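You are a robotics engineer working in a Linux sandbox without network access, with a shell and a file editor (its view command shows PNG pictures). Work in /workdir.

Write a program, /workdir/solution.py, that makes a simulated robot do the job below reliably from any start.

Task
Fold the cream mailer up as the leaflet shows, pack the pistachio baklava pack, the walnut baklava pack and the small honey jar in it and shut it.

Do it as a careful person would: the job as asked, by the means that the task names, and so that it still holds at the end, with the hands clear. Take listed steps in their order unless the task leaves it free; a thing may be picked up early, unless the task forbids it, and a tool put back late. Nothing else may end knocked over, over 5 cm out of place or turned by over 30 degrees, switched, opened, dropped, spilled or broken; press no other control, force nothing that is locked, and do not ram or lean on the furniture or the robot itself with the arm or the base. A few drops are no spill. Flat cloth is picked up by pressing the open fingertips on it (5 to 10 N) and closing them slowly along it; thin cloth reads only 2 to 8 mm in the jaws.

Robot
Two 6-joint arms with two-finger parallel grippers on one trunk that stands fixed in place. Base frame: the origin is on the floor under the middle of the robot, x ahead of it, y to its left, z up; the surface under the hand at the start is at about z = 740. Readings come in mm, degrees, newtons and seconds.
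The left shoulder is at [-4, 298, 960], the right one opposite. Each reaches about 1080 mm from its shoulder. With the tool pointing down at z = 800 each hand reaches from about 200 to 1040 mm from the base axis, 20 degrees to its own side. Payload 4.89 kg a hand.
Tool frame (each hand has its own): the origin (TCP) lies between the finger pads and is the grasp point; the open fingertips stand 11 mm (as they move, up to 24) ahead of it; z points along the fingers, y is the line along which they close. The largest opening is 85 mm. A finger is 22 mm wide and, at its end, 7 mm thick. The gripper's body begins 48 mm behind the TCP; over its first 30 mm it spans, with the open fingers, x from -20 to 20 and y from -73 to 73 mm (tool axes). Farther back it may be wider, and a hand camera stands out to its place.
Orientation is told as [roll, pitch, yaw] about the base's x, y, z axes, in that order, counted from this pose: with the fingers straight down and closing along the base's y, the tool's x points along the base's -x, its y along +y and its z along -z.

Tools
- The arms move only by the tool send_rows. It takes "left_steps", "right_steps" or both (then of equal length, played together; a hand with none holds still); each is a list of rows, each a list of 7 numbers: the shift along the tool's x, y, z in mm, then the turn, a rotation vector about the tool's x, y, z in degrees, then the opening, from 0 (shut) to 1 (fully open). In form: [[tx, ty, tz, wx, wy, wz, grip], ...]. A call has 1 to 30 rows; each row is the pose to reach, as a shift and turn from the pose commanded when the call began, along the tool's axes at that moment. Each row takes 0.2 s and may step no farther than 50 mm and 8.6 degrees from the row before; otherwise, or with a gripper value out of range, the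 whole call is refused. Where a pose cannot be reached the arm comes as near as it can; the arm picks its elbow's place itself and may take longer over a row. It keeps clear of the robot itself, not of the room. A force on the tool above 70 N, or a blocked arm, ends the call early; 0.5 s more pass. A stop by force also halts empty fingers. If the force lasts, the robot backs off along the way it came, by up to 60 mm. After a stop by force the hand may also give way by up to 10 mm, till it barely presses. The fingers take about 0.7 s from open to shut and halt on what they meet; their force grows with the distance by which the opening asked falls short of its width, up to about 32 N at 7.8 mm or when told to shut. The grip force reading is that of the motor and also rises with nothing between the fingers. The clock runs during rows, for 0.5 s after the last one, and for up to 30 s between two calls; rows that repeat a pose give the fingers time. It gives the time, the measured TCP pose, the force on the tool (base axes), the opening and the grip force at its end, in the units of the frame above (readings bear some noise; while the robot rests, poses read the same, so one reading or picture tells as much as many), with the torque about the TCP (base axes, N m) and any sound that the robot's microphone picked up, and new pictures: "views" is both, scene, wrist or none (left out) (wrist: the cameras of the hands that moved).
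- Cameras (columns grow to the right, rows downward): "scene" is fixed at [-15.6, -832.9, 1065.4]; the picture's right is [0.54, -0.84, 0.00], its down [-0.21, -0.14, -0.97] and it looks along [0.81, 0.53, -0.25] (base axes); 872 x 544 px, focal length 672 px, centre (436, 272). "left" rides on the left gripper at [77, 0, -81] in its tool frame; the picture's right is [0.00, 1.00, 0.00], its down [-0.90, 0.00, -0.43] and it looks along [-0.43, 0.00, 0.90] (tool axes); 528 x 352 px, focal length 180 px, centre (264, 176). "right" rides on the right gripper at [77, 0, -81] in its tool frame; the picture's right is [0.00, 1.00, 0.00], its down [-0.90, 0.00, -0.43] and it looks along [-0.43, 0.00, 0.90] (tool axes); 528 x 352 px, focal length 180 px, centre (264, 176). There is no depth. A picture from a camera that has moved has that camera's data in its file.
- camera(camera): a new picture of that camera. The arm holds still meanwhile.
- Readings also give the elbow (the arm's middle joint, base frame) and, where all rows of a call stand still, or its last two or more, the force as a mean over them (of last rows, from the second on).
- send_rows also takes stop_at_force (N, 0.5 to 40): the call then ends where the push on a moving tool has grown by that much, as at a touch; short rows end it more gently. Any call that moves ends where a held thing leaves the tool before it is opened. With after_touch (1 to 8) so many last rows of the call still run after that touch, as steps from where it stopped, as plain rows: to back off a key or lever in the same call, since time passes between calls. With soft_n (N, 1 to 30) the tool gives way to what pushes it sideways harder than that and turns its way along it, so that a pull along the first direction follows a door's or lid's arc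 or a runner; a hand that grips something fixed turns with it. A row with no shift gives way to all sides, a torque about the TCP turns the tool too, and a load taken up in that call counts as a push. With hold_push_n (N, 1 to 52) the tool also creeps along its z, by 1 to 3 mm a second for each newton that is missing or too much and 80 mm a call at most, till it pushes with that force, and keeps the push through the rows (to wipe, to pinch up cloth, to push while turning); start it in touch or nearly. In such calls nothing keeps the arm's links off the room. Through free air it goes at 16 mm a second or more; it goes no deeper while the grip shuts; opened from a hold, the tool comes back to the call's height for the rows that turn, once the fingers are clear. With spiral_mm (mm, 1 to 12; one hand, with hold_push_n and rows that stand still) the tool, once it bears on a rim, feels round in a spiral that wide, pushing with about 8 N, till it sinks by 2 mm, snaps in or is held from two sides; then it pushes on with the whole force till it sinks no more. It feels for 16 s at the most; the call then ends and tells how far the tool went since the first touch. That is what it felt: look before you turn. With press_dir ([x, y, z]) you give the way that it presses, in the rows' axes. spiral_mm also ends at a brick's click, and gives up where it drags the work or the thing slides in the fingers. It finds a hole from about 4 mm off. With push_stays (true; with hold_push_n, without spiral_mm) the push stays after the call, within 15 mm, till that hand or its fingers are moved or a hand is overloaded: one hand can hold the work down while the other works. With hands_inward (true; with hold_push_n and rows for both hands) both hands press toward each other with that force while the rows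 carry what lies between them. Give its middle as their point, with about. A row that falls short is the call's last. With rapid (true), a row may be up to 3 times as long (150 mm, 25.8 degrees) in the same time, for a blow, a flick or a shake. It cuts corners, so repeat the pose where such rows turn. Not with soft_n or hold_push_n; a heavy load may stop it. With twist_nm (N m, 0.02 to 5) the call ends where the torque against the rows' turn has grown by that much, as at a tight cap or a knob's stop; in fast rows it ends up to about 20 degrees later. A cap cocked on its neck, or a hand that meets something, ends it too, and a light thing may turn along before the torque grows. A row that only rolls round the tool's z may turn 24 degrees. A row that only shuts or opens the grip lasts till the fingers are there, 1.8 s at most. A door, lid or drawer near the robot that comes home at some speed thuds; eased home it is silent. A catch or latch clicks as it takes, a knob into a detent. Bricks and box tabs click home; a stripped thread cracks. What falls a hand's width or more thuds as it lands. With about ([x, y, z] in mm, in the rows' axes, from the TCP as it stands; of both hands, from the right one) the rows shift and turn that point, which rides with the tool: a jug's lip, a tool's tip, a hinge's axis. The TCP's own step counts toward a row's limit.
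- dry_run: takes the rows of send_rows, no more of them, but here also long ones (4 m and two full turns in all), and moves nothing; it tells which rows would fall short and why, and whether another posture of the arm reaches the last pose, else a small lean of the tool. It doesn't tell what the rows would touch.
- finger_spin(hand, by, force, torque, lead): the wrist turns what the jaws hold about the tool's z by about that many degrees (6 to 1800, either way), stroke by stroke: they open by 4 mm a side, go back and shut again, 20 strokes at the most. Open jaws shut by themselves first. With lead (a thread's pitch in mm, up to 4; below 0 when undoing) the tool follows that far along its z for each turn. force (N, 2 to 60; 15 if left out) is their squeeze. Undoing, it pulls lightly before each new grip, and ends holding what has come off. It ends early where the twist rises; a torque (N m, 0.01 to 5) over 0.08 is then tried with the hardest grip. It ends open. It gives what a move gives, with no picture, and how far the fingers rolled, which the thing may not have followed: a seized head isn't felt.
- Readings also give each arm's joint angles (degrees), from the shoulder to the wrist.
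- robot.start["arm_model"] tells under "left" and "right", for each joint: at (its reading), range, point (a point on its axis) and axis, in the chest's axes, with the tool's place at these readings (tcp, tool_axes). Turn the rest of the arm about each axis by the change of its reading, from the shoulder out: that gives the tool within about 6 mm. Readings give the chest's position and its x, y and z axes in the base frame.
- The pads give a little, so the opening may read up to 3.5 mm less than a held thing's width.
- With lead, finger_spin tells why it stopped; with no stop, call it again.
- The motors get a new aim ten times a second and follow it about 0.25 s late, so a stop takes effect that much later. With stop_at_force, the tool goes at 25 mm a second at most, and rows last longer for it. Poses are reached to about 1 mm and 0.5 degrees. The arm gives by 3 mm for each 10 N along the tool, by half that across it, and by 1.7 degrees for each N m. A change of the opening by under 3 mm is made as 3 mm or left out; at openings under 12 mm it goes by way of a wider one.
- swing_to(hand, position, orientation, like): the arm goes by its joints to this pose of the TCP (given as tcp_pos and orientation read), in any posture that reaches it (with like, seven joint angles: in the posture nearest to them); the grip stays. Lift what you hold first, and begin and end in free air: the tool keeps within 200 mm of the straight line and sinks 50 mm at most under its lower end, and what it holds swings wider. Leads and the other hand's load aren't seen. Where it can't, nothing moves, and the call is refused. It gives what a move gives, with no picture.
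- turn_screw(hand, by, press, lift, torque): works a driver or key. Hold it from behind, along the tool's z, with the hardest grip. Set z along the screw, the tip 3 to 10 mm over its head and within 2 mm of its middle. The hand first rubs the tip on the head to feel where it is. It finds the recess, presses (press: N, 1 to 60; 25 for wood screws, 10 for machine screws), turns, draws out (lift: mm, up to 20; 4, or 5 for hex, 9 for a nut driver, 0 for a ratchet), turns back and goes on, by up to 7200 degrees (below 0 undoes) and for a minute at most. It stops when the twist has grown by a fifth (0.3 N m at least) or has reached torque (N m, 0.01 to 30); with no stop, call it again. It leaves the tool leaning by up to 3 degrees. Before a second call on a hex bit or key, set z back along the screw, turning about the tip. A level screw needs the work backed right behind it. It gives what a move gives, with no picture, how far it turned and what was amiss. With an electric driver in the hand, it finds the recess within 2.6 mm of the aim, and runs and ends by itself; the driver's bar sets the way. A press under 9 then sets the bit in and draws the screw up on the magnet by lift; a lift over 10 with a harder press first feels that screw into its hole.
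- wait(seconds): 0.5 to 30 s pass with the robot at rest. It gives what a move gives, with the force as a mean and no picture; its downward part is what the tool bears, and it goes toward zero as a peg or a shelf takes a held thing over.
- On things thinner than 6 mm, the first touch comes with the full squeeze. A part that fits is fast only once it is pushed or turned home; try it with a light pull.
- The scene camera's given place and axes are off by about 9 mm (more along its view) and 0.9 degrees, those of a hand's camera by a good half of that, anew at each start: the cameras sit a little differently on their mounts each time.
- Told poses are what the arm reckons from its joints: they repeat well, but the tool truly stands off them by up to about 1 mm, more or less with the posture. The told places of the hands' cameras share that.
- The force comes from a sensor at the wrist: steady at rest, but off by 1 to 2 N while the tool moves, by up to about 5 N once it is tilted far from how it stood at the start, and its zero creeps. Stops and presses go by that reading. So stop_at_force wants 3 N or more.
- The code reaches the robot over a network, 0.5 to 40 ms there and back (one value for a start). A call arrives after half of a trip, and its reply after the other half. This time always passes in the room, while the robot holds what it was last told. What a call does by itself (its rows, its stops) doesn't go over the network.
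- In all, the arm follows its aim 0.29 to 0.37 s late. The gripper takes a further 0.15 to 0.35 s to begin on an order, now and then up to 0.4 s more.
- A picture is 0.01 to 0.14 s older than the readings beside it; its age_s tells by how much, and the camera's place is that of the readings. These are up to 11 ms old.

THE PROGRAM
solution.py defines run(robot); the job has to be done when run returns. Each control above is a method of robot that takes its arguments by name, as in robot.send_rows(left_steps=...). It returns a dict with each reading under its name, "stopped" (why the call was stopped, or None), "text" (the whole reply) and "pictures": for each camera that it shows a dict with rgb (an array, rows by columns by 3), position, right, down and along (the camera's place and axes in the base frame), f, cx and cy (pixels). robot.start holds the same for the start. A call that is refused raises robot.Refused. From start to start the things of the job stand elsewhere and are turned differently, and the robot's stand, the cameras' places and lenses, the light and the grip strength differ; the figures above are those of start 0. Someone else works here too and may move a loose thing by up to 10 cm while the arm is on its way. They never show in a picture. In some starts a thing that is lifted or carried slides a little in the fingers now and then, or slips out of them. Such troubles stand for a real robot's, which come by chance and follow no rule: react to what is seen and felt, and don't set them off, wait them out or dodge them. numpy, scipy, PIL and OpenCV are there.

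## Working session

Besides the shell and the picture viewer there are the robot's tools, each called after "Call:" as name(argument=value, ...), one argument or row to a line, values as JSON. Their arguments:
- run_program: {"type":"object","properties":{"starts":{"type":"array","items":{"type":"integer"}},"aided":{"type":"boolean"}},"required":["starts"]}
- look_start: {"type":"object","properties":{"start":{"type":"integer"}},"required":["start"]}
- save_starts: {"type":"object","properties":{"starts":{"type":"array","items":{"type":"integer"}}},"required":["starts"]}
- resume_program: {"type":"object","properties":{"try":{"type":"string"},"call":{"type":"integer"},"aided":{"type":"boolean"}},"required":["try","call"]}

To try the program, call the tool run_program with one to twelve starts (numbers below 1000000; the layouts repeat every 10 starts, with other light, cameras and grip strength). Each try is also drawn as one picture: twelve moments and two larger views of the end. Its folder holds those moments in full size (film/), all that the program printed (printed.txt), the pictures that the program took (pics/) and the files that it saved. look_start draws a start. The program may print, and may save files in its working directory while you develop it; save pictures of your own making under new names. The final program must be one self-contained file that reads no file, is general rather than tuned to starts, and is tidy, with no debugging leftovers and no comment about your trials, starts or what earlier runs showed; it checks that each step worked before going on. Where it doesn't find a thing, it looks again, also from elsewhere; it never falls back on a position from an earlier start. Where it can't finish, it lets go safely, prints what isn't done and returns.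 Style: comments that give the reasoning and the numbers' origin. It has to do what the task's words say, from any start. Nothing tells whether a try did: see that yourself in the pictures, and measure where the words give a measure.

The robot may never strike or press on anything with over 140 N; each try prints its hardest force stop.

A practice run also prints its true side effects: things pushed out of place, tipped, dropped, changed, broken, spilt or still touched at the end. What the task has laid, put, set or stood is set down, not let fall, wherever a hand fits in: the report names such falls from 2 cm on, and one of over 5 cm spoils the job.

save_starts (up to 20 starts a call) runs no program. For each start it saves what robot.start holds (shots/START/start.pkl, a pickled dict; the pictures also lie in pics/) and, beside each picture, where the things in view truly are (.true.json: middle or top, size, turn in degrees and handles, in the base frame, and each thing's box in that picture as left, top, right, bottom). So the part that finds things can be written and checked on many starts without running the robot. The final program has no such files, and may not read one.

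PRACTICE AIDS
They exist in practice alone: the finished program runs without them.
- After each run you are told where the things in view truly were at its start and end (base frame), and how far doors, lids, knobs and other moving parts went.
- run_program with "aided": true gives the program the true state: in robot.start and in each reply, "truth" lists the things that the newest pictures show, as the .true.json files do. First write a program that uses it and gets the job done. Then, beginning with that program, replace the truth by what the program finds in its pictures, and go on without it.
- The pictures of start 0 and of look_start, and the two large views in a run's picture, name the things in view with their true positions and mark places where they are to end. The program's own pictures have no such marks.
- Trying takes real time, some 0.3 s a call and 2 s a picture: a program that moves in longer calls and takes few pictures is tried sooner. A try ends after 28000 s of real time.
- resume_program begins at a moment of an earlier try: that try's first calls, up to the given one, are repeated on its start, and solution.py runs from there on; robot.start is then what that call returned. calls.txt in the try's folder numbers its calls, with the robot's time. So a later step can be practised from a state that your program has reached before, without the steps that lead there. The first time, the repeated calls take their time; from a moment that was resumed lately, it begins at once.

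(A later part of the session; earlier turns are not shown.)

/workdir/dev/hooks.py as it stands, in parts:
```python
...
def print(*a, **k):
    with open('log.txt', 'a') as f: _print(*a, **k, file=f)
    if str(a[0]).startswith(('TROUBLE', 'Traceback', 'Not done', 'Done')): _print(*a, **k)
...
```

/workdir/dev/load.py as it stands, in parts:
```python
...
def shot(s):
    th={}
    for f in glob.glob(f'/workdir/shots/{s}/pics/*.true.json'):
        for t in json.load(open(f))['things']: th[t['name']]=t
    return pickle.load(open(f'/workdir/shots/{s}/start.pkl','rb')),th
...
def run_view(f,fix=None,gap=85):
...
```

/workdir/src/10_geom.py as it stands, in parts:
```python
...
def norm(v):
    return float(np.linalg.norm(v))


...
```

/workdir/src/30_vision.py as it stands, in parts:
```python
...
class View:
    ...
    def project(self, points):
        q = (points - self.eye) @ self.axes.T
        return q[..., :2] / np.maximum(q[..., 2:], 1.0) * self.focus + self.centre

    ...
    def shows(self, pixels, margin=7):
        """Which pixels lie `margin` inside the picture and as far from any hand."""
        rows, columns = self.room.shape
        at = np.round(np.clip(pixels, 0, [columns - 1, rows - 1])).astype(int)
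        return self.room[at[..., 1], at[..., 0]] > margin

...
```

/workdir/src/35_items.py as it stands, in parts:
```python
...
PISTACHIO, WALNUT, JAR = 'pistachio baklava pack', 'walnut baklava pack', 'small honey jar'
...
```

```bash
cd /workdir && cat src/55_carry.py; cat dev/keeps.py dev/load.py; cat dev/extra.py | head -60
```

```text
# ---------------------------------------------------------------- carrying things

TILTS = (0, 10, 20, 28, 35)     # leaning adds reach; beyond 35 degrees the hand meets the front wall
STAND_OFF = 100                 # from here a thing shows whole between the open fingers


def best_way(there, back):
    """(margin, hand, hand pose at one place, at the other) for the hand and tilt that suit both best."""
    return max(((min(there[key][0], back[key][0]) - 0.3 * key[1], key[0], there[key][1], back[key][1])
                for key in there if key in back), key=first)


class Carrier(Scene):
    """Picking things up and setting them down."""

    def margin(self, hand, pose, obstacles):
        """How well a gripping pose suits the arm, in mm; the fingers' own room counts fivefold."""
        tcp, R = pose
        margin = min(spare_reach(hand, tcp, R), spare_reach(hand, tcp + 90 * Z, R), 160 - abs(spin_of(hand, tcp, R)), 70)
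        if margin > 0 and obstacles is not None:
            margin = min(margin, arm_room(hand, pose, obstacles), 5 * distance_to_hand(obstacles.data, *pose, 64))
        if margin > 0 and self.straying(hand, pose) > 15:
            margin *= 0.45
        return margin - 0.02 * abs(spin_of(hand, tcp, R))

    def ways(self, name, poses, tilts, level=0.0, obstacles=None):
        """(hand, tilt): (margin, hand pose), for the best of some poses."""
        return {(hand, tilt): max(((self.margin(hand, grip, obstacles), grip)
                                   for grip in (holding(name, pose, tilt, level) for pose in poses)), key=first)
                for hand in HANDS for tilt in tilts}

    def ways_on_table(self, name, pose, card=None):
        yaws = range(0, 360, 30) if name == JAR else (90, 270)      # a pack fits the jaws only across
        return self.ways(name, [pose + [0, 0, yaw] for yaw in yaws], TILTS, 0, cKDTree(self.standing(card, name)))

    def ways_in_box(self, name, box, side):
        """Packs go in lengthwise from front to back, leaning away from the lid; the jar is held across."""
        x, yaws, tilts = (JAR_X, (90, 270), TILTS[:2]) if name == JAR else (PACK_PLACES[name][0], (0,), TILTS)
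        spot = on_table(box, [side * x, 0, 0])[:2]
        return self.ways(name, [np.r_[spot, box[2] + yaw] for yaw in yaws], tilts, CARD)

    def bare(self, points):
        """Whether the survey's pictures show nothing but table at these points."""
        for view in sorted(self.surveyed, key=lambda view: norm(view.eye - points.mean(0))):
            if view.shows(view.project(points), 2).all():
                return looks_like_table(view, points, self.edge)
        return False

    def draw_aside(self, name, goal):
        """Slide a thing that cannot be gripped to where it can, with the fingertips on its top."""
        pose, height = self.things[name], THINGS[name][0][:, 2].max()
        obstacles = cKDTree(self.standing(without=name))
        shifts = [np.r_[turn(Z, a)[:2, 0] * d, 0] for d in (40, 75, 110, 150, 200) for a in range(0, 360, 30)]

        def free(shift):
            swept = np.vstack([thing_points(name, pose + u * shift) for u in (0.4, 0.7, 1)])
            return obstacles.query(swept)[0].min() > 10 and relative(self.edge, swept)[:, 1].min() > 10

        margin, shift = max(((min(best_way(self.ways_on_table(name, pose + shift), goal)[0], 35) - 0.03 * norm(shift), shift)
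                             for shift in shifts if free(shift)), key=first, default=(-1, None))
        top, options = on_table(pose, height * Z), []
        for hand in HANDS:
            for lean, spin in product((10, 25, 40, 55), (0, 90, -90)):
                R = with_spin(hand, top, leaning(top - SHOULDER[hand], lean), spin)
                tcp = fingertip_on(top, -Z, R)
                if margin > 0:
                    room = min(self.clearance(hand, (tcp + by, R), 0, obstacles) for by in (0 * Z, 40 * Z, shift))
                    share = 0.45 if self.straying(hand, (tcp, R)) > 15 else 1
                    options.append((min(room, 20) * share - 0.05 * lean, hand, tcp, R))
        room, hand, tcp, R = max(options, key=first, default=(-1, None, None, None))
        if room < 0:
            raise Trouble(f'the {name} is out of reach')
        print('  draw', name, hand, shift, margin, room)
        self.park(OTHER[hand])
        self.travel(hand, tcp + 35 * Z, R, 0)
        self.arms.move(hand, [(tcp + 2 * Z, R)], 15)
        self.arms.press(hand, 5)
        self.arms.move(hand, [(self.arms.aim[hand][0] + shift, R)], 8, 2, hold_push_n=5, press_dir=(R.T @ -Z).tolist())
        self.arms.shift(hand, 40 * Z)
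        self.things[name] = pose + shift
        self.find(name)

    def holds(self, hand, name):
        return -6 < self.arms.gap(hand) - WIDTH[name] < 4

    def pick_up(self, name, goal):
        """Grip a thing and lift it; gives the hand, and its pose for setting the thing down."""
        arms = self.arms
        for _ in range(6):
            margin, hand, (tcp, R), place = best_way(self.ways_on_table(name, self.things[name]), goal)
            print('  pick', name, hand, margin, R[:, 2])
            if margin < -4:
                self.draw_aside(name, goal)
                continue
            self.park(OTHER[hand])
            self.travel(hand, tcp - STAND_OFF * R[:, 2], R, 85)
            before, seen = self.things[name], find_thing(arms.view(hand), name, self.edge)
            if seen is None:
                self.find(name)
                continue
            self.things[name] = pose = seen[0]
            change = np.r_[pose[:2] - before[:2], 0 if name == JAR else wrap(pose[2] - before[2], 180)]
            print('  seen', seen, change)
            if norm(change) > 10:       # moved meanwhile: the grip has to be chosen anew
                continue
            tcp = on_table(before * [1, 1, 0] + change, relative(before * [1, 1, 0], tcp))
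            R = turn(Z, change[2]) @ R
            if arms.move(hand, [(tcp - 45 * R[:, 2], R, 64)], 25)['stopped'] is None \
                    and arms.move(hand, [(tcp, R)], 5, stop_at_force=8)['stopped'] is None:
                arms.move(hand, [(tcp, R, WIDTH[name] - 6)], rest=3)
                print('  gap', arms.gap(hand), arms.readings[hand + '_finger_force'])
                if self.holds(hand, name):
                    arms.load[hand] = (thing_points(name, pose) - tcp) @ R
                    arms.move(hand, [(tcp + 8 * Z, R), (tcp + 45 * Z, R)], 12, rest=2)
                    if self.holds(hand, name):
                        del self.things[name]
                        return hand, place
            self.let_go(hand, 64)
            self.find(name)
        raise Trouble(f'the {name} cannot be picked up')

    def let_go(self, hand, gap):
        self.arms.load[hand] = None
        self.arms.move(hand, [(*self.arms.aim[hand], gap)], rest=2)
        self.arms.shift(hand, 75 * Z)

    def set_down(self, hand, name, tcp, R, over):
        """Carry a thing to `over` mm above its place and lower it till it stands; False if it slipped out."""
        arms = self.arms
        self.travel(hand, tcp + over * Z, R, arms.opening[hand])
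        if self.holds(hand, name):
            arms.move(hand, [(tcp + 22 * Z, R)], 12)
        if self.holds(hand, name):
            arms.move(hand, [(tcp - 3 * Z, R)], 4, stop_at_force=4)
            print('  down', arms.pose(hand)[0] - tcp, arms.force(hand))
        held = self.holds(hand, name)
        self.let_go(hand, WIDTH[name] + 7)
        return held
exec(open('/workdir/dev/load.py').read())
def keeps(pattern='*'):
    out=[]
    for f in sorted(glob.glob(f'/workdir/runs/{pattern}/keep.pkl')):
        for i,k in enumerate(pickle.load(open(f,'rb'))):
            if isinstance(k,dict) and 'tang' in k: k['id']=f.split('/')[-2]+':%d'%i; out.append(k)
    return out
def kview(k): return View(k['camera'],k['picture'],k['hands'],k['fix'])
def short(k): return k if isinstance(k, str) else ''.join(w[0] for w in k[0].split()) + 'LR'[k[1] > 0]
import glob,pickle,json,sys,time
exec(''.join(open(f).read() for f in sorted(glob.glob('/workdir/src/*.py'))))
np.set_printoptions(precision=1,suppress=True,linewidth=170)
def shot(s):
    th={}
    for f in glob.glob(f'/workdir/shots/{s}/pics/*.true.json'):
        for t in json.load(open(f))['things']: th[t['name']]=t
    return pickle.load(open(f'/workdir/shots/{s}/start.pkl','rb')),th
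def tp(t): return np.array([*t['centre'][:2],t['yaw']])
def dp(a,b): d=np.array(a,float)-b; d[2]=wrap(d[2]); return d
def hands_of(st): return {h:(np.array(st[h+'_tcp_pos']),Rotation.from_euler('xyz',st[h+'_orientation'],degrees=True).as_matrix()@TOOL_DOWN,st[h+'_finger_gap']) for h in HANDS}
from PIL import Image
def run_state(run): return eval(open(f'/workdir/runs/{run}/marks.txt').readlines()[-1].split('|')[2])
def run_view(f,fix=None,gap=85):
    d=json.load(open(f.replace('.png','.json'))); cam=f.split('_')[-1][:-4]
    d=d.get('camera',d) if not 'position' in d else d
    pic={k:np.array(d[k],float) for k in ('position','right','down','along')}; pic.update({k:d[k] for k in ('f','cx','cy')}); pic['rgb']=np.array(Image.open(f).convert('RGB'))
    hands={}
    if cam!='scene':
        a=np.radians(25.6); x=-np.cos(a)*pic['down']-np.sin(a)*pic['along']; R=axes_from(-np.sin(a)*pic['down']+np.cos(a)*pic['along'],x); hands[cam]=(pic['position']-R@CAMERA_MOUNT,R,gap)
    return View(cam,pic,hands,np.zeros(6) if fix is None else np.array(fix[cam]))
def keep(self, hand, v, fit, doubted):
    tb = true_box() if TRUTH else None
    KEEP.append(dict(camera=hand, picture=v.picture, hands={h: (*self.arms.pose(h), self.arms.gap(h)) for h in HANDS}, fix=self.arms.fix[hand], box=self.box.copy(), angles=dict(self.angles), tbox=tb, tang=true_angles(False), seen=list(true_angles()), edge=self.edge, things={n: TRUTH.get(n) for n in THINGS}, doubted=doubted, spreads=self.spreads(doubted), fit=tuple(fit)))
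    def off(a, b): d = a - b; d[2] = wrap(d[2]); d[:2] = d[:2] @ turn(Z, b[2])[:2, :2]; return d
    T = true_angles()
    print('see', len(KEEP) - 1, hand[0], 'm %.2f' % fit.match, 'moved', off(fit.pose, self.box).round(), *(['err', off(fit.pose, tb).round(), ' '.join('%s%+.0f' % (short(n), fit.angles[n] - T[n]) for n in self.spreads(doubted) if n in T and abs(fit.angles[n] - T[n]) > 5), '|', changed()] if TRUTH else [' '.join('%s=%.0f' % (short(n), fit.angles[n]) for n in self.spreads(doubted) if abs(fit.angles[n] - self.angles[n]) > 3)]))
Job.keep = keep
Job.mark = mark
def dry(j, h, q, Q, tag=''):
    a = j.arms; p0, R0 = a.pose(h)
    t = a.robot.dry_run(**{h + '_steps': [np.r_[R0.T @ (q - p0), turn_vector(R0.T @ Q), 0].tolist()]})['text']
    _print(tag, 'spare', round(spare_reach(h, q, Q)), 'spin', round(spin_of(h, q, Q)), 'ok' if 'every row' in t else t[:420])
def why(j):
    a = j.arms; rng = np.random.default_rng(0); out = []
    j.box = np.array([693.6, 157.5, -90.1])
    for h in ('right', 'left'):
        for g in HANDS:
            sg = 1 if g == 'left' else -1; p = np.array([650, -sg * 20, 930.]) if g == h else np.array([300, sg * 850, 1200.])
            if g != h: a.fly(g, [(a.aim[g][0] + 150 * Z, a.aim[g][1]), (p, with_spin(g, p, -Z, 0), 85)])
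        sg = 1 if h == 'left' else -1; p = np.array([650, sg * 100, 950.]); a.fly(h, [(a.aim[h][0] + 150 * Z, a.aim[h][1]), (p, with_spin(h, p, -Z, 0), 85)])
        while sum(o[0] == h for o in out) < 300:
            q = np.array([rng.uniform(500, 850), sg * rng.uniform(-350, 450), rng.uniform(740, 900)])
            d = leaning(turn(Z, rng.uniform(0, 360)) @ X, rng.uniform(42, 66)); Q = with_spin(h, q, d, rng.uniform(-150, 150))
            if spare_reach(h, q, Q) < 10: continue
            p0, R0 = a.pose(h); rows = [np.r_[R0.T @ (u - p0), turn_vector(R0.T @ U), 0].tolist() for u, U in blend(h, (p0, R0), (q, Q), 45)]
            rows = rows[::-1][::3][::-1]
            try: t = a.robot.dry_run(**{h + '_steps': rows})['text']
            except a.robot.Refused as e: t = 'refused ' + str(e)
            out.append((h, q, Q, len(rows), t))
    pickle.dump(out, open('dry.pkl', 'wb'))
```

```bash
cd /workdir && cat src/60_job.py
```

```text
# ---------------------------------------------------------------- the job

class Job(Carrier):
    """The leaflet's steps, the packing and the shutting."""

    side = 1        # the side from which the back wall is raised; the other hand faces the front

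    def work(self, side, poses, gap=0, stride=12.0, **options):
        """Lead a hand through right-hand poses in the box frame, mirrored to its `side`."""
        return self.arms.move(HAND_OF[side], [(*self.in_base(side, *p[:2]), p[2] if len(p) > 2 else gap)
                                              for p in poses], stride, **options)

    def approach(self, side, pose, offset, gap=0):
        """Travel to a stand-off `offset` (box frame) from a pose."""
        self.travel(HAND_OF[side], *self.in_base(side, pose[0] + offset, pose[1]), gap)

    def leave(self, side, offset):
        self.arms.shift(HAND_OF[side], turn(Z, self.box[2]) @ (np.array(offset) * [side, 1, 1]))

    def edge_y(self, x=0.0):
        """Where the table's edge passes under the box frame's line at x."""
        a, b = relative(self.box, on_table(self.edge, [[0, 0, 0], [100, 0, 0]]))
        return a[1] + (x - a[0]) * (b[1] - a[1]) / (b[0] - a[0])

    # ------------------------------------------------------------ to the table's edge

    def choose_place(self, places, poses, start, angles):
        """The (place, side) that leaves the arms most reach and the things most room.

        `places` are (pose, cost), `poses` gives the hands' poses there for a side. Also gives the
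        points low over the table that the card and the hands will sweep.
        """
        things = cKDTree(np.vstack([thing_points(*item) for item in self.things.items()])[:, :2])
        card, options = card_points(angles), []
        card = card[card[:, 2] < 50][::3]
        for (place, cost), side in product(places, poses):
            grips = [(HAND_OF[s], self.in_base(s, *pose[:2], place)) for s, pose in poses[side]]
            spare = min(spare_reach(hand, *pose) for hand, pose in grips)
            if spare > -20:
                hands = np.vstack([hand_points(*pose, 0) for _, pose in grips])
                swept = np.vstack([hands[hands[:, 2] < TABLE + 50]] + [on_table(p, card) for p in glide(start, place, 8)[1:]])[:, :2]
                room = min(things.query(swept, distance_upper_bound=40)[0].min(), 40)
                options.append((min(spare, 30) + 0.15 * min(spare, 70) + 0.6 * min(room, 25) - cost, place, side, swept, spare, room))
        if not options:
            raise Trouble('the arms reach no place to work at')
        print('place', max(options, key=first)[1:3], max(options, key=first)[4:])
        return max(options, key=first)[1:4]

    def choose_places(self):
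        """Where to fold (at the table's edge) and where to pack and shut (wholly on the table)."""
        def by_edge(x, y, yaw=0):
            return np.r_[on_table(self.edge, [x, y, 0])[:2], self.edge[2] + yaw]

        here = relative(self.edge, on_table(self.box, np.zeros(3)))[0]
        places = [(by_edge(here + x, -EDGE_Y), 0.01 * abs(x)) for x in range(-200, 201, 10)]
        poses = {side: folding_poses(side) for side in HAND_OF}
        self.folding_place, self.side, swept = self.choose_place(places, poses, self.box, {})
        here = relative(self.edge, on_table(self.folding_place, np.zeros(3)))[0]
        places = [(by_edge(here + x, 20 + abs(turn(Z, yaw)[1]) @ [OUTER_X, WALL_Y, 0], yaw), 0.03 * abs(x) + 0.1 * abs(yaw))
                  for x in range(-60, 61, 20) for yaw in range(-50, 51, 5)]
        self.packing_place, _, more = self.choose_place(places, {self.side: packing_poses(self.side)}, self.folding_place, UPRIGHT)
        self.swept = cKDTree(np.vstack([swept, more]))

    def readiness(self, name, pose):
        """The least margin for leaving a thing at a pose until it is packed."""
        box = self.packing_place
        room = self.swept.query(thing_points(name, pose)[:, :2])[0].min()
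        if room < 12:
            return -1
        return best_way(self.ways_on_table(name, pose, on_table(box, card_points(UPRIGHT))),
                        self.ways_in_box(name, box, self.side))[0]

    def ready_place(self, name):
        """A free spot beside the work, well within the reach of a hand that can also bring the thing there."""
        spots = [on_table(self.folding_place, [x, y, 0]) for x in range(-460, 461, 20) for y in range(20, 281, 20)]
        others = cKDTree(self.standing(without=name)[:, :2])
        radius = np.linalg.norm(THINGS[name][0][:, :2], axis=1).max()
        spots = [p for p in spots if self.swept.query(p[:2])[0] > radius + 25 and others.query(p[:2])[0] > radius + 35
                 and relative(self.edge, p)[1] > radius + 20]

        def merit(spot):        # hands reach best between 450 and 750 mm from their shoulders
            off = min(abs(norm((spot - SHOULDER[hand])[:2]) - 600) for hand in HANDS)
            return -max(off, 150) - 0.3 * norm(spot[:2] - self.packing_place[:2])

        now = self.ways_on_table(name, self.things[name])
        hand = max(now, key=lambda key: now[key][0])[0]
        for spot in sorted(spots, key=merit, reverse=True):
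            if self.bare(spot + np.vstack([np.c_[CIRCLE * r, 0 * CIRCLE[:, 0]] for r in np.arange(10, radius + 40, 12)])):
                pose = np.r_[spot[:2], np.degrees(np.arctan2(*(spot - SHOULDER[hand])[1::-1]))]
                goal = self.ways_on_table(name, pose)
                if max(way[0] for key, way in goal.items() if key[0] == hand) > 25 and self.readiness(name, pose) > 25:
                    return pose, goal
        raise Trouble(f'there is no place to put the {name} ready')

    def put_things_ready(self):
        """While the card still lies flat, move what is in its way or would be cut off by the upright lid."""
        for name in THINGS:
            for _ in range(3):
                print('ready?', name, self.readiness(name, self.things[name]))
                if self.readiness(name, self.things[name]) > 12:
                    break
                pose, goal = self.ready_place(name)
                print('  to', pose, relative(self.folding_place, on_table(pose, 0 * Z)))
                hand, place = self.pick_up(name, goal)
                self.set_down(hand, name, *place, 45)
                self.things[name] = pose
                self.find(name, [self.arms.view(hand)])

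    def slide_blank(self, target):
        """Slide and turn the flat blank under both fingertips, watching it follow."""
        arms, hand = self.arms, self.near_hand(target)
        side = 1 if hand == 'right' else -1
        self.park(OTHER[hand])
        # On the narrow side panels the table resists a turn less than the fingers' span can
        # give. Both fingertips must bear, so the hand leans only about their line.
        R = axes_from(leaning(Y, 8), -Y)
        pose = fingertip_on(np.array([TOP_X + 3, 12, CARD + 1]), -Z, R, 85), R
        self.approach(side, pose, 30 * Z, 85)
        self.work(side, [pose], 85, 15)
        arms.press(hand, 12)
        for _ in range(7):
            change = np.r_[target[:2] - self.box[:2], wrap(target[2] - self.box[2])]
            if norm(change[:2]) < 1.5 and abs(change[2]) < 0.6:
                break
            tcp, R = arms.aim[hand]
            grasp = relative(self.box, tcp)
            ahead = change * [1.2, 1.2, 1]      # the card slips and lags by about a quarter
            way = [(on_table(self.box + u * ahead, grasp), turn(Z, u * ahead[2]) @ R)
                   for u in np.linspace(0, 1, 5)[1:]]
            arms.move(hand, way, 8, rest=2, hold_push_n=12, press_dir=(R.T @ -Z).tolist(), push_stays=True)
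            view = arms.view(hand)
            if self.angles:
                self.box, _, _, agreed = fit_mailer(view, self.box + 0.75 * ahead, self.angles, self.spreads(), 9, [0])
            else:
                self.box, agreed = max((fit_blank(view, self.box + share * ahead) for share in (0.6, 0.75, 0.9)),
                                       key=lambda fit: fit[1])
            if agreed < 0.1:
                break
        arms.shift(hand, 40 * Z)
        if self.angles:
            self.see_box(side)
        else:
            self.see_blank(hand)

    def bring_to_edge(self, nearer=4, farther=4):
        """Flat card gives a finger no hold, so its front is slid out over the table's edge."""
        for _ in range(5):
            off = [self.edge_y(x) - EDGE_Y for x in (-150, 150)]
            print('edge', np.array(off))     # dev
            if -nearer < min(off) and max(off) < farther and norm((self.box - self.folding_place)[:2]) < 25:
                return
            self.slide_blank(self.folding_place)
        raise Trouble("the mailer is not at the table's edge")

    # ------------------------------------------------------------ steps 2 to 5: the walls

    def hold(self, side, pose, newtons=25):
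        """Pin the floor down with shut fingers: a crease takes ten times the mailer's weight."""
        self.approach(side, pose, -120 * pose[1][:, 2])
        self.work(side, [(pose[0] - 25 * pose[1][:, 2], pose[1]), (pose[0] + Z, pose[1])], stride=20)
        self.arms.press(HAND_OF[side], newtons)

    def release(self, side):
        """Take the load off straight up, so as not to drag the card, then back out."""
        hand = HAND_OF[side]
        tcp, R = self.arms.aim[hand]
        self.arms.fly(hand, [(tcp + k * Z, R) for k in (3, 6, 10)] + [(tcp + 20 * Z - 110 * R[:, 2], R)], 30)

    def overbend(self, side, keys, name, start, peak=163):
        """Push a wall over and let it come back; hand and wall give by some 13 degrees."""
        self.work(side, [pushing(keys, name, a) for a in np.linspace(start, peak, 24)])
        self.arms.wait(10)      # a crease held this long comes back 8 degrees less
        self.note('  peak')
        self.work(side, [pushing(keys, name, a) for a in np.linspace(peak - 6, 68, 12)])

    def raise_back_wall(self):
        side, arms = self.side, self.arms
        self.bring_to_edge()
        edge, under = self.edge_y(), pushing(BACK_KEYS, 'back', 42)
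        self.approach(side, under, [110, 10, 40])
        self.approach(-side, see_saw(edge, 0), [0, -10, 25], 85)
        self.work(-side, [see_saw(edge, tilt) for tilt in range(0, 38, 4)], 85, 6, rest=1)
        self.work(side, [(under[0] + [70, 10, 5], under[1]), under], rest=1)
        self.work(-side, [see_saw(edge, tilt) for tilt in range(30, -7, -4)], 85, 6)
        arms.press(HAND_OF[-side], 28)
        self.note('held')
        self.overbend(side, BACK_KEYS, 'back', 46)
        self.leave(side, [90, 30, 60])
        self.release(-side)
        self.angles.update({'back': 85, 'lid': -8, 'tuck': 0, ('wing', side): 8, ('wing', -side): 0,
                            ('back ear', 1): -17, ('back ear', -1): -17})
        self.see_box(side, 'back')
        return self.angles['back'] > 72

    def raise_front_wall(self):
        side = self.side
        self.bring_to_edge(9, 9)
        self.hold(side, FRONT_HOLD, 30)
        self.see_box(-side)
        under = pushing(FRONT_KEYS, 'front', -20)
        self.approach(-side, under, [0, -35, -5])
        self.work(-side, [under])
        self.overbend(-side, FRONT_KEYS, 'front', -10)
        self.leave(-side, [0, -50, 50])
        self.angles.update({'front': 86, ('front ear', 1): -27, ('front ear', -1): -27})
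        self.see_box(-side, 'front')
        self.release(side)
        return self.angles['front'] > 72

    def fold_ear(self, side, name):
        """Sweep an ear round with a fingertip; from 165 degrees it comes back to about 92."""
        entry = round_ear(name, EAR_KEYS[name][0][0])
        self.approach(side, entry, -55 * entry[1][:, 2])
        self.work(side, [round_ear(name, a) for a in np.linspace(EAR_KEYS[name][0][0], 148, 19)])
        self.arms.wait(2)
        tcp, R = round_ear(name, 58)
        self.work(side, [round_ear(name, a) for a in np.linspace(138, 58, 7)] + [(tcp - 100 * R[:, 2], R)], stride=20)
        self.angles[name, side] = 91
        self.see_box(side, (name, side))
        return self.angles[name, side] > 65

    def right_wall(self, side, name):
        """A crease stays wherever it is left within some 15 degrees, so a push sets a wall upright."""
        way = [pushing(WALL_KEYS[name], name, a) for a in (58, 70, 80, 88, 95)]
        away = [90, 30, 60] if name == 'back' else [0, -15, 50]
        self.approach(side, way[0], away)
        self.work(side, way, rest=2)
        self.work(side, way[-2::-1])
        self.leave(side, away)
        self.angles[name] = 89

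    def roll_side(self, side):
        """Raise a side wall, roll it over the ears and press it till both its tabs click."""
        self.approach(side, SIDE_LIFT[0], [-10, -35, 10], 85)
        self.work(side, SIDE_LIFT + SIDE_OVER + SIDE_DOWN, stride=8)
        self.work(side, SIDE_PINCH, stride=3, rest=4)
        self.note('pinched %.1f' % self.arms.gap(HAND_OF[side]))
        tcp, R, gap = jaws(75, 30, 8, 13, 20)
        self.work(side, [(tcp, R)], gap, rest=2)
        self.work(side, [(tcp - 85 * R[:, 2], R, gap), (STRIP_PRESS[0] + 10 * Z, STRIP_PRESS[1]), STRIP_PRESS], stride=20)
        print(self.arms.press(HAND_OF[side], 24, 11).get('heard'))
        self.leave(side, [0, 0, 40])
        self.angles.update({(name, side): 90 for name in ('outer', 'top', 'inner', 'front ear', 'back ear')})
        self.see_box(side)
        return True

    def fold_up(self):
        side = self.side
        insist('the back wall does not stand', self.raise_back_wall)
        self.mark('back')       # dev
        insist('the front wall does not stand', self.raise_front_wall)
        self.mark('front')      # dev
        for s in (-side, side):
            self.hold(-s, FLOOR_HOLD, 32)
            self.see_box(s)
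            for name in EAR_KEYS:
                insist(f'a {name} is not folded in', self.fold_ear, s, name)
            if s != side:
                self.release(-s)
        self.mark('ears')       # dev
        for name in WALL_KEYS:
            self.right_wall(side, name)
        self.see_box(side)
        self.mark('righted')    # dev
        self.roll_side(side)
        self.release(-side)
        self.mark('rolled1')    # dev
        self.hold(side, FLOOR_HOLD, 32)
        self.see_box(-side)
        self.roll_side(-side)
        self.release(side)

    # ------------------------------------------------------------ packing

    def move_box(self):
        """Draw the box by a side wall from the table's edge to where it is packed."""
        hand = HAND_OF[self.side]
        self.park(OTHER[hand])
        self.approach(self.side, WALL_GRIP, 60 * Z, WALL_GRIP[2])
        self.work(self.side, [WALL_GRIP, (*WALL_GRIP[:2], 4)], stride=15, rest=4)
        way = [self.in_base(self.side, *WALL_GRIP[:2], box) for box in glide(self.box, self.packing_place, 10)]
        self.arms.move(hand, way, 8, rest=2)
        self.box = self.packing_place
        self.let_go(hand, WALL_GRIP[2])
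        self.see_box(self.side)

    def nudge(self, start, end):
        side = self.side
        entry = nudging(start + 7)
        self.approach(side, entry, 65 * Z, entry[2])
        self.work(side, [entry], stride=12)
        self.work(side, [nudging(end)], stride=5, rest=2)
        self.work(side, [nudging(end + 4)])
        self.leave(side, 70 * Z)

    def pack(self, name):
        hand, place = self.pick_up(name, self.ways_in_box(name, self.box, self.side))
        self.set_down(hand, name, *place, 80)
        if name != JAR:
            self.park(HAND_OF[-self.side])
            self.nudge(*PACK_PLACES[name])
        self.see_box(self.side)

    # ------------------------------------------------------------ steps 6 and 7: wings, tuck and lid

    def together(self, poses, gaps):
        """Lead both hands through mirrored poses, one row each."""
        gaps = np.broadcast_to(gaps, len(poses))
        self.arms.play({hand: [(*self.in_base(side, *pose), gap) for pose, gap in zip(poses, gaps)]
                        for side, hand in HAND_OF.items()})

    def fold_wings(self):
        """The least push slides the box, so the hands grip a wing each and bend them against each other."""
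        path = [on_wing(*row) for row in finely(WING_PATH, 5)]
        tcp, R = astride_wing(5, self.angles['lid'])
        for side in HAND_OF:
            self.approach(side, (tcp, R), -45 * R[:, 2], 50)
        self.together([(tcp - back * R[:, 2], R) for back in (30, 15, 0, 0)], 50)
        self.together([(p, R) for p in np.linspace(tcp, path[0][0], 8)] + path[:1] * 3, np.r_[np.linspace(46, 14, 8), 0, 0, 0])
        self.note('gripped %.1f %.1f' % (self.arms.gap('left'), self.arms.gap('right')))
        self.together(path[1:] + path[-1:], 0)
        self.note('wings')
        self.angles.update({'lid': 50, ('wing', 1): 88, ('wing', -1): 88})

    def leave_wing(self, side):
        tcp, R = on_wing(*WING_PATH[-1])
        self.work(side, [(tcp, R)], 32, rest=2)
        self.work(side, [(tcp - 50 * R[:, 2], R), (tcp - 75 * R[:, 2] + 65 * X, R)], 32, 15)

    def lower_lid(self):
        """The lid would spring open, so one hand keeps its wing till the other bears on the lid."""
        side = self.side
        self.leave_wing(-side)
        self.approach(-side, on_lid(48), [0, 12, 14])
        self.work(-side, [on_lid(48)], rest=1)
        self.leave_wing(side)
        self.work(-side, [on_lid(a) for a in range(52, 89, 4)], rest=1)
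        self.angles['lid'] = 88
        self.hold(side, LID_HOLD, 7)
        self.leave(-side, 25 * Z)
        self.note('lowered')

    def bend_tuck(self):
        side = self.side
        self.approach(-side, TUCK_OVER_WALL[0], 10 * Z)
        self.work(-side, TUCK_OVER_WALL[:16], rest=3)
        self.note('bend')
        self.work(-side, TUCK_OVER_WALL[16:], rest=1)
        self.leave(-side, [0, -45, 10])
        self.leave(side, [0, 25, 35])
        self.angles.update({'lid': 69, 'tuck': 27})
        self.note('bent')

    def crease_tuck(self):
        side = self.side
        self.approach(side, BACK_STOP, [10, 25, 25])
        self.work(side, [BACK_STOP], rest=1)
        self.approach(-side, TUCK_TOGGLE[0], [0, -10, 0])
        self.work(-side, TUCK_TOGGLE[:6], stride=5, rest=5)
        self.note('toggle')
        self.work(-side, TUCK_TOGGLE[6:], stride=7)
        self.angles.update({'lid': 42, 'tuck': 60})
        self.note('toggled')

    def tuck_in(self):
        side = self.side
        path = [on_tuck(*row, 25, 28) for row in finely(TUCK_PATH, 6)]
        self.approach(-side, path[0], [0, -5, 5])
        self.work(-side, path, stride=4, rest=1)
        self.note('tucked')
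        tcp, R = path[-1]
        self.work(-side, [(tcp - y * Y, R) for y in (5, 10, 15, 25)] + [(tcp - 25 * Y + 50 * Z, R)])
        self.leave(side, [20, 30, 60])

    def press_lid(self):
        side = -self.side
        self.work(side, [on_lid(58)], stride=20)
        self.work(side, [on_lid(a) for a in np.linspace(61, 90, 12)], rest=1)
        self.arms.press(HAND_OF[side], 10, 10)
        self.leave(side, 60 * Z)
        self.angles.update({'lid': 90, 'tuck': 90})
        self.see_box(self.side)


def insist(failure, step, *arguments):
    """Try a step, which tells whether it worked, up to three times."""
    if not any(step(*arguments) for _ in range(3)):
        raise Trouble(failure)


def glide(start, end, count):
    """Poses on the table along a straight slide."""
    return start + np.outer(np.linspace(0, 1, count), np.r_[end[:2] - start[:2], wrap(end[2] - start[2])])


def folding_poses(side):
    """(hand's side, pose) for the most stretched and lowest poses at the table's edge."""
    tcp, R = pushing(BACK_KEYS, 'back', 42)
    poses = [(side, (tcp + [x, x / 7, 0], R)) for x in (0, 35, 70)] + [(side, pushing(BACK_KEYS, 'back', 60))]
    poses += [(-side, see_saw(EDGE_Y, tilt)) for tilt in (0, 36)]
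    tcp, R = round_ear('back ear', 58)
    return poses + [(s, pose) for s in (1, -1)
                    for pose in (FLOOR_HOLD, SIDE_LIFT[0], round_ear('back ear', -50), (tcp - 100 * R[:, 2], R))]


def packing_poses(side):
    """The same for packing and shutting."""
    poses = [(side, pose) for pose in (WALL_GRIP, nudging(-52), BACK_STOP)]
    poses += [(-side, pose) for pose in (TUCK_TOGGLE[5], on_tuck(*TUCK_PATH[1], 25, 28), on_lid(48))]
    return poses + [(s, pose) for s in (1, -1) for pose in (astride_wing(5, -10), on_wing(*WING_PATH[-1]))]
```

```bash
cd /workdir && ls runs/048_start6/pics | grep png | tail -30; ls runs | tail -20; cat runs/048_start6/log.txt | tail -30; cat runs/048_start3/log.txt | tail -50
```

```text
103_right.png
111_right.png
119_right.png
126_right.png
133_left.png
141_left.png
148_left.png
161_left.png
168_scene.png
174_left.png
182_right.png
188_scene.png
194_right.png
205_left.png
209_left.png
228_left.png
232_left.png
251_left.png
255_left.png
258_right.png
262_left.png
265_right.png
268_left.png
271_right.png
274_left.png
278_right.png
281_left.png
284_right.png
287_left.png
290_right.png
032_start8
033_start8
034_start8
035_start8
036_start8
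037_start8
038_start8
039_start8
040_start8
041_start8
042_start8
043_start8
044_start8
045_start0
045_start6
046_start6
047_start6
048_start0
048_start3
048_start6
see 10 l m 0.62 moved [0. 1. 0.] err [ 1.  0. -0.]  | front=90 back=84
pinched 9.2 L -2.7 -1.8 3.1 R 1.1 -1.5 30.9 | [-1.  0.  0.]  feL=90 oL=90 tL=71 iL=109
   ! heard: click, click
click, click
see 11 l m 0.59 moved [-0.  2. -1.] err [ 1.  2. -1.]  | back=88 tL=94 iL=85
see 12 r m 0.64 moved [ 2. -3.  1.] err [ 1. -0. -0.]  | 
pinched 9.2 L 0.4 -3.6 30.4 R -0.3 -0.8 4.6 | [-1.  2.  0.]  iR=110 tR=70 feR=90 oR=90 beR=90
   ! heard: click, click
click, click
see 13 r m 0.61 moved [-0.  2.  1.] err [1. 0. 1.]  | iR=86 tR=93 back=89
see 14 l m 0.64 moved [ 0.  0. -1.] err [-0.  1. -1.]  | tL=93 iL=86
  pick pistachio baklava pack left 66.24560034913101 [ 0.2 -0.  -1. ]
  seen (array([863.9, 684. , 169.5]), np.float64(0.955595510515419)) [ 0.   0.7 -1.5]
  gap 44.0 17.4
   ! stopped in row 7 (left hand): the force on the tool changed by as much as was asked; the commanded pose now lies on the row's line, as far along as the tool got
  down [0.7 0.6 0.8] [ 0.1 -0.6  1.3]
see 15 l m 0.58 moved [ 7. -0.  0.] err [-0.  1. -1.]  | 
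  pick walnut baklava pack left 68.49283551022613 [ 0.  0. -1.]
  seen (array([804.3, 580.4,  99.7]), np.float64(0.938603605264128)) [-1.7  1.5  2.2]
  gap 44.0 15.8
   ! stopped in row 7 (left hand): the force on the tool changed by as much as was asked; the commanded pose now lies on the row's line, as far along as the tool got
  down [0.1 0.1 0.5] [-0.6  0.   1.3]
see 16 l m 0.54 moved [3. 0. 0.] err [-0.  1. -1.]  | 
  pick small honey jar left 37.87885256533781 [ 0.2 -0.  -1. ]
  pick small honey jar left 38.60086523645773 [ 0.2 -0.  -1. ]
  pick small honey jar left 38.13534092520411 [ 0.2 -0.  -1. ]
  pick small honey jar left 39.112236214554905 [ 0.2 -0.  -1. ]
  pick small honey jar left 38.23554738065379 [ 0.2 -0.  -1. ]
  pick small honey jar left 38.492474896243 [ 0.2 -0.  -1. ]
TROUBLE j.pack(JAR) the small honey jar cannot be picked up
edge [ 0.4 -0.3]
see 2 l m 0.66 moved [-0. -2. -0.] err [-1. -0. -0.]  | 
  peak L -0.8 -7.3 8.2 R 2.5 2.0 29.9 | [ 1.  3. -1.]  feR=-53 front=153 back=84 feL=-53
see 3 l m 0.63 moved [-1.  2. -1.] err [-1. -1.  0.]  | feR=-28 front=91 feL=-28
see 4 l m 0.65 moved [ 1. -1. -0.] err [-0. -1.  0.]  | 
see 5 l m 0.62 moved [ 0. -0. -0.] err [ 0. -1. -0.]  | back=77 beL=89
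see 6 l m 0.61 moved [-0.  0.  0.] err [-0. -1. -0.]  | front=84 feL=91
see 7 r m 0.60 moved [1. 2. 0.] err [-0.  1.  0.]  | 
see 8 r m 0.60 moved [-0.  1. -0.] err [-0.  1.  0.]  | beR=89
see 9 r m 0.60 moved [-0.  0. -0.] err [0. 1. 0.]  | feR=91
see 10 r m 0.64 moved [-0.  1.  0.] err [-0.  1.  0.]  | front=92 back=86
   ! stopped in row 20 (right hand): the held thing left the tool; the commanded pose is now the measured one
pinched 9.1 L 1.9 -1.7 31.6 R 3.1 -1.3 6.6 | [0. 0. 0.]  feR=90 iR=110 tR=70 oR=90
   ! heard: click, click
click, click
see 11 r m 0.60 moved [0. 1. 0.] err [0. 2. 1.]  | iR=85 tR=94 back=88
see 12 l m 0.57 moved [-2. -4. -0.] err [-1. -0. -1.]  | 
pinched 9.1 L -1.0 -2.9 5.4 R 1.9 -1.7 31.6 | [0. 1. 0.]  feL=90 oL=90 tL=70 iL=110
   ! heard: click, click
click, click
see 13 l m 0.55 moved [-2.  1. -1.] err [-1. -1. -0.]  | back=89 tL=94 iL=86
see 14 r m 0.59 moved [-0.  3.  1.] err [1. 1. 1.]  | iR=86 tR=93
  pick pistachio baklava pack right 69.76374200726805 [ 0.  0. -1.]
  seen (array([ 638.1, -637.5,  159. ]), np.float64(0.9557350627422387)) [-3.1  1.2  0.3]
  gap 43.9 23.8
   ! stopped in row 7 (right hand): the force on the tool changed by as much as was asked; the commanded pose now lies on the row's line, as far along as the tool got
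  down [0.2 0.4 0.4] [0.3 0.4 0.3]
see 15 r m 0.51 moved [-7.  1. -0.] err [1. 0. 1.]  | 
  pick walnut baklava pack right 69.69079916473497 [ 0.  0. -1.]
  seen (array([ 496.9, -665.3,  150.7]), np.float64(0.9460068803327438)) [-1.5  0.8  0. ]
  gap 43.9 23.6
   ! stopped in row 7 (right hand): the force on the tool changed by as much as was asked; the commanded pose now lies on the row's line, as far along as the tool got
  down [ 0.2 -0.3  0.5] [-0.4 -0.1 -0.2]
see 16 r m 0.48 moved [-3. -1.  0.] err [1. 0. 1.]  | front=91
  pick small honey jar right 68.34367999772134 [ 0.  0. -1.]
  seen (array([ 465.2, -541.1,    0. ]), 0.8156061624911248) [-1.  -0.7  0. ]
  gap 41.5 14.3
   ! stopped in row 7 (right hand): the force on the tool changed by as much as was asked; the commanded pose now lies on the row's line, as far along as the tool got
  down [-0.2  0.4 -0.3] [-0.4  0.2 -0.1]
see 17 r m 0.49 moved [0. 1. 0.] err [0. 0. 1.]  | lid=-9
gripped 5.5 3.1 L 1.6 -1.4 0.1 R -2.1 -0.1 -0.7 | [ 0. -2.  0.] 1 back=91 wR=24 lid=10 wL=19
   ! stopped in row 13 (left hand): the held thing left the tool; the commanded pose is now the measured one
wings L -4.6 0.7 3.1 R 2.3 1.8 1.5 | [-1. -3.  0.]  wR=93 lid=50 wL=94
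lowered L -1.2 -1.8 -0.1 R 0.2 -1.6 6.8 | [-1. -4.  0.]  wR=89 lid=88 wL=89
bend L -4.3 -11.4 13.8 R 1.4 1.6 7.6 | [-1.  3.  0.]  lid=86 tuck=55
bent L -0.6 -1.9 -0.1 R 0.2 -0.1 -1.2 | [-1.  3.  0.]  lid=69 tuck=25
toggle L -0.7 -4.5 0.3 R 0.8 2.7 -0.9 | [-1.  3. -1.]  wR=88 lid=45 wL=88 tuck=119
toggled L -0.5 -1.3 0.1 R 0.6 -0.6 -0.9 | [-1.  1. -1.]  lid=44 tuck=63
tucked L -0.7 -5.0 2.2 R 0.6 2.9 -0.9 | [-2.  2. -1.]  back=90 lid=70 tuck=110
see 18 r m 0.59 moved [ 0.  1. -1.] err [2. 0. 0.]  | front=90 wR=89 lid=92 wL=89 tuck=88
```

```bash
cd /workdir && cat > dev/crop.py <<'E'
import sys
from PIL import Image
f,x0,y0,x1,y1,z=sys.argv[1],*map(int,sys.argv[2:7])
Image.open(f).crop((x0,y0,x1,y1)).resize(((x1-x0)*z,(y1-y0)*z),Image.BICUBIC).save('/tmp/c.png')
E
python3 dev/crop.py runs/048_start6/pics/287_left.png 164 90 364 240 4
```

```text
(no output)
```

View /tmp/c.png

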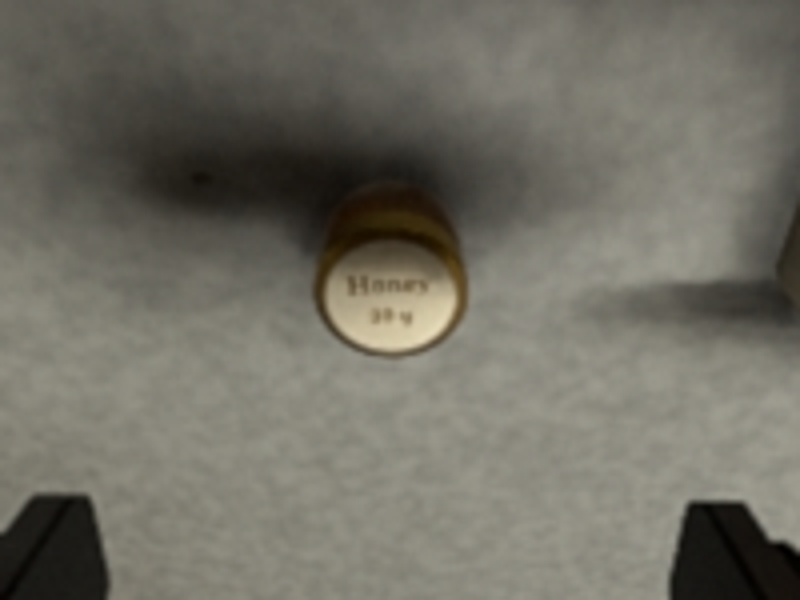

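```bash
cd /workdir && ls shots | tr '\n' ' '; ls runs/048_start6 runs/048_start6/pics | head -30; cat runs/048_start6/pics/287_left.json; python3 - <<'E'
exec(open('/workdir/dev/load.py').read())
for s in range(10):
    st,th=shot(s); print(s,{k:(np.round(v['centre']).tolist(),round(v.get('yaw',0))) for k,v in th.items() if 'centre' in v and not k.startswith('cream mailer:') and 'mailer' not in k})
E
```

```text
0 1 10 11 12 13 14 15 16 17 18 19 2 3 4 5 6 7 8 9 runs/048_start6:
calls.txt
film
film.png
keep.pkl
log.txt
marks.txt
pics
printed.txt
solution.py

runs/048_start6/pics:
000_left.json
000_left.png
000_right.json
000_right.png
000_scene.json
000_scene.png
004_right.json
004_right.png
006_right.json
006_right.png
009_right.json
009_right.png
013_left.json
013_left.png
015_left.json
015_left.png
018_left.json
018_left.png
{"position": [677.6, -66.2, 945.7], "right": [-0.0038, 1.0, -0.0018], "down": [0.8143, 0.0041, 0.5805], "along": [0.5805, 0.0007, -0.8143], "f": 180.0, "cx": 264.0, "cy": 176.0, "age_s": 0.03}0 {'pistachio baklava pack': ([865.0, -105.0, 754.0], -60), 'walnut baklava pack': ([1039.0, -184.0, 754.0], -22), 'small honey jar': ([434.0, -520.0, 756.0], 113)}
1 {'pistachio baklava pack': ([940.0, -162.0, 754.0], 164), 'walnut baklava pack': ([988.0, -287.0, 754.0], -177), 'small honey jar': ([407.0, -549.0, 756.0], 0)}
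2 {'pistachio baklava pack': ([742.0, 548.0, 754.0], -100), 'walnut baklava pack': ([858.0, 596.0, 754.0], 177), 'small honey jar': ([963.0, -67.0, 756.0], 180)}
3 {'pistachio baklava pack': ([987.0, -53.0, 754.0], 8), 'walnut baklava pack': ([1085.0, -209.0, 754.0], 170), 'small honey jar': ([465.0, -541.0, 756.0], -106)}
4 {'pistachio baklava pack': ([946.0, -121.0, 754.0], 64), 'walnut baklava pack': ([1064.0, -195.0, 754.0], 4), 'small honey jar': ([574.0, -590.0, 756.0], 45)}
5 {'pistachio baklava pack': ([904.0, -58.0, 754.0], 48), 'walnut baklava pack': ([941.0, -171.0, 754.0], 137), 'small honey jar': ([526.0, -590.0, 756.0], -117)}
6 {'pistachio baklava pack': ([862.0, 684.0, 754.0], 170), 'walnut baklava pack': ([806.0, 579.0, 754.0], 102), 'small honey jar': ([786.0, -65.0, 756.0], 94)}
7 {'pistachio baklava pack': ([735.0, 582.0, 754.0], -75), 'walnut baklava pack': ([901.0, 619.0, 754.0], -10), 'small honey jar': ([741.0, -57.0, 756.0], -45)}
8 {'pistachio baklava pack': ([934.0, -87.0, 754.0], -95), 'walnut baklava pack': ([978.0, -278.0, 754.0], -11), 'small honey jar': ([618.0, -639.0, 756.0], -164)}
9 {'pistachio baklava pack': ([931.0, 489.0, 754.0], 4), 'walnut baklava pack': ([735.0, 563.0, 754.0], 151), 'small honey jar': ([735.0, 10.0, 756.0], -177)}
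```

```bash
cd /workdir && cat > dev/j1.py <<'E'
exec(open('/workdir/dev/load.py').read())
import os,re
T={s:shot(s)[1] for s in range(10)}
items=[];seen=set()
for d in sorted(glob.glob('/workdir/runs/*_start*')):
    s=int(d.split('start')[-1]); jar=np.array(T[s%10][JAR]['centre'],float)
    try: S=eval(open(d+'/marks.txt').readlines()[0].split('|')[2]); fix=S['fix']; edge=np.array(S['edge'])
    except Exception: continue
    for f in sorted(glob.glob(d+'/pics/*.png')):
        if 'scene' in f: continue
        j=json.load(open(f[:-4]+'.json')); key=(s,tuple(np.round(np.array(j['position'])/8)),tuple(np.round(np.array(j['right'])*8)))
        if key in seen: continue
        seen.add(key); v=run_view(f,fix); p=v.project(jar)
        if norm(jar-v.eye)<700 and (jar-v.eye)@v.axes[2]>0 and v.shows(p,12): items.append((f,fix,edge,jar))
print(len(items)); pickle.dump(items,open('/tmp/jars.pkl','wb'))
tiles=[]
for i,(f,fix,edge,jar) in enumerate(items[:120]):
    v=run_view(f,fix); p=v.project(jar); r=45*180/((jar-v.eye)@v.axes[2])
    t=np.array(Image.open(f).convert('RGB').resize((100,100),Image.BICUBIC,box=None).crop((0,0,100,100)))
    t=np.array(Image.open(f).convert('RGB').crop(tuple(int(x) for x in (p[0]-r,p[1]-r,p[0]+r,p[1]+r))).resize((100,100),Image.BICUBIC))
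    cv2.putText(t,str(i),(2,12),0,.4,(0,255,255)); tiles.append(t)
while len(tiles)%12: tiles.append(0*tiles[0])
Image.fromarray(np.vstack([np.hstack(tiles[i:i+12]) for i in range(0,len(tiles),12)])).save('/tmp/c.png')
E
python3 dev/j1.py
```

```text
91
```

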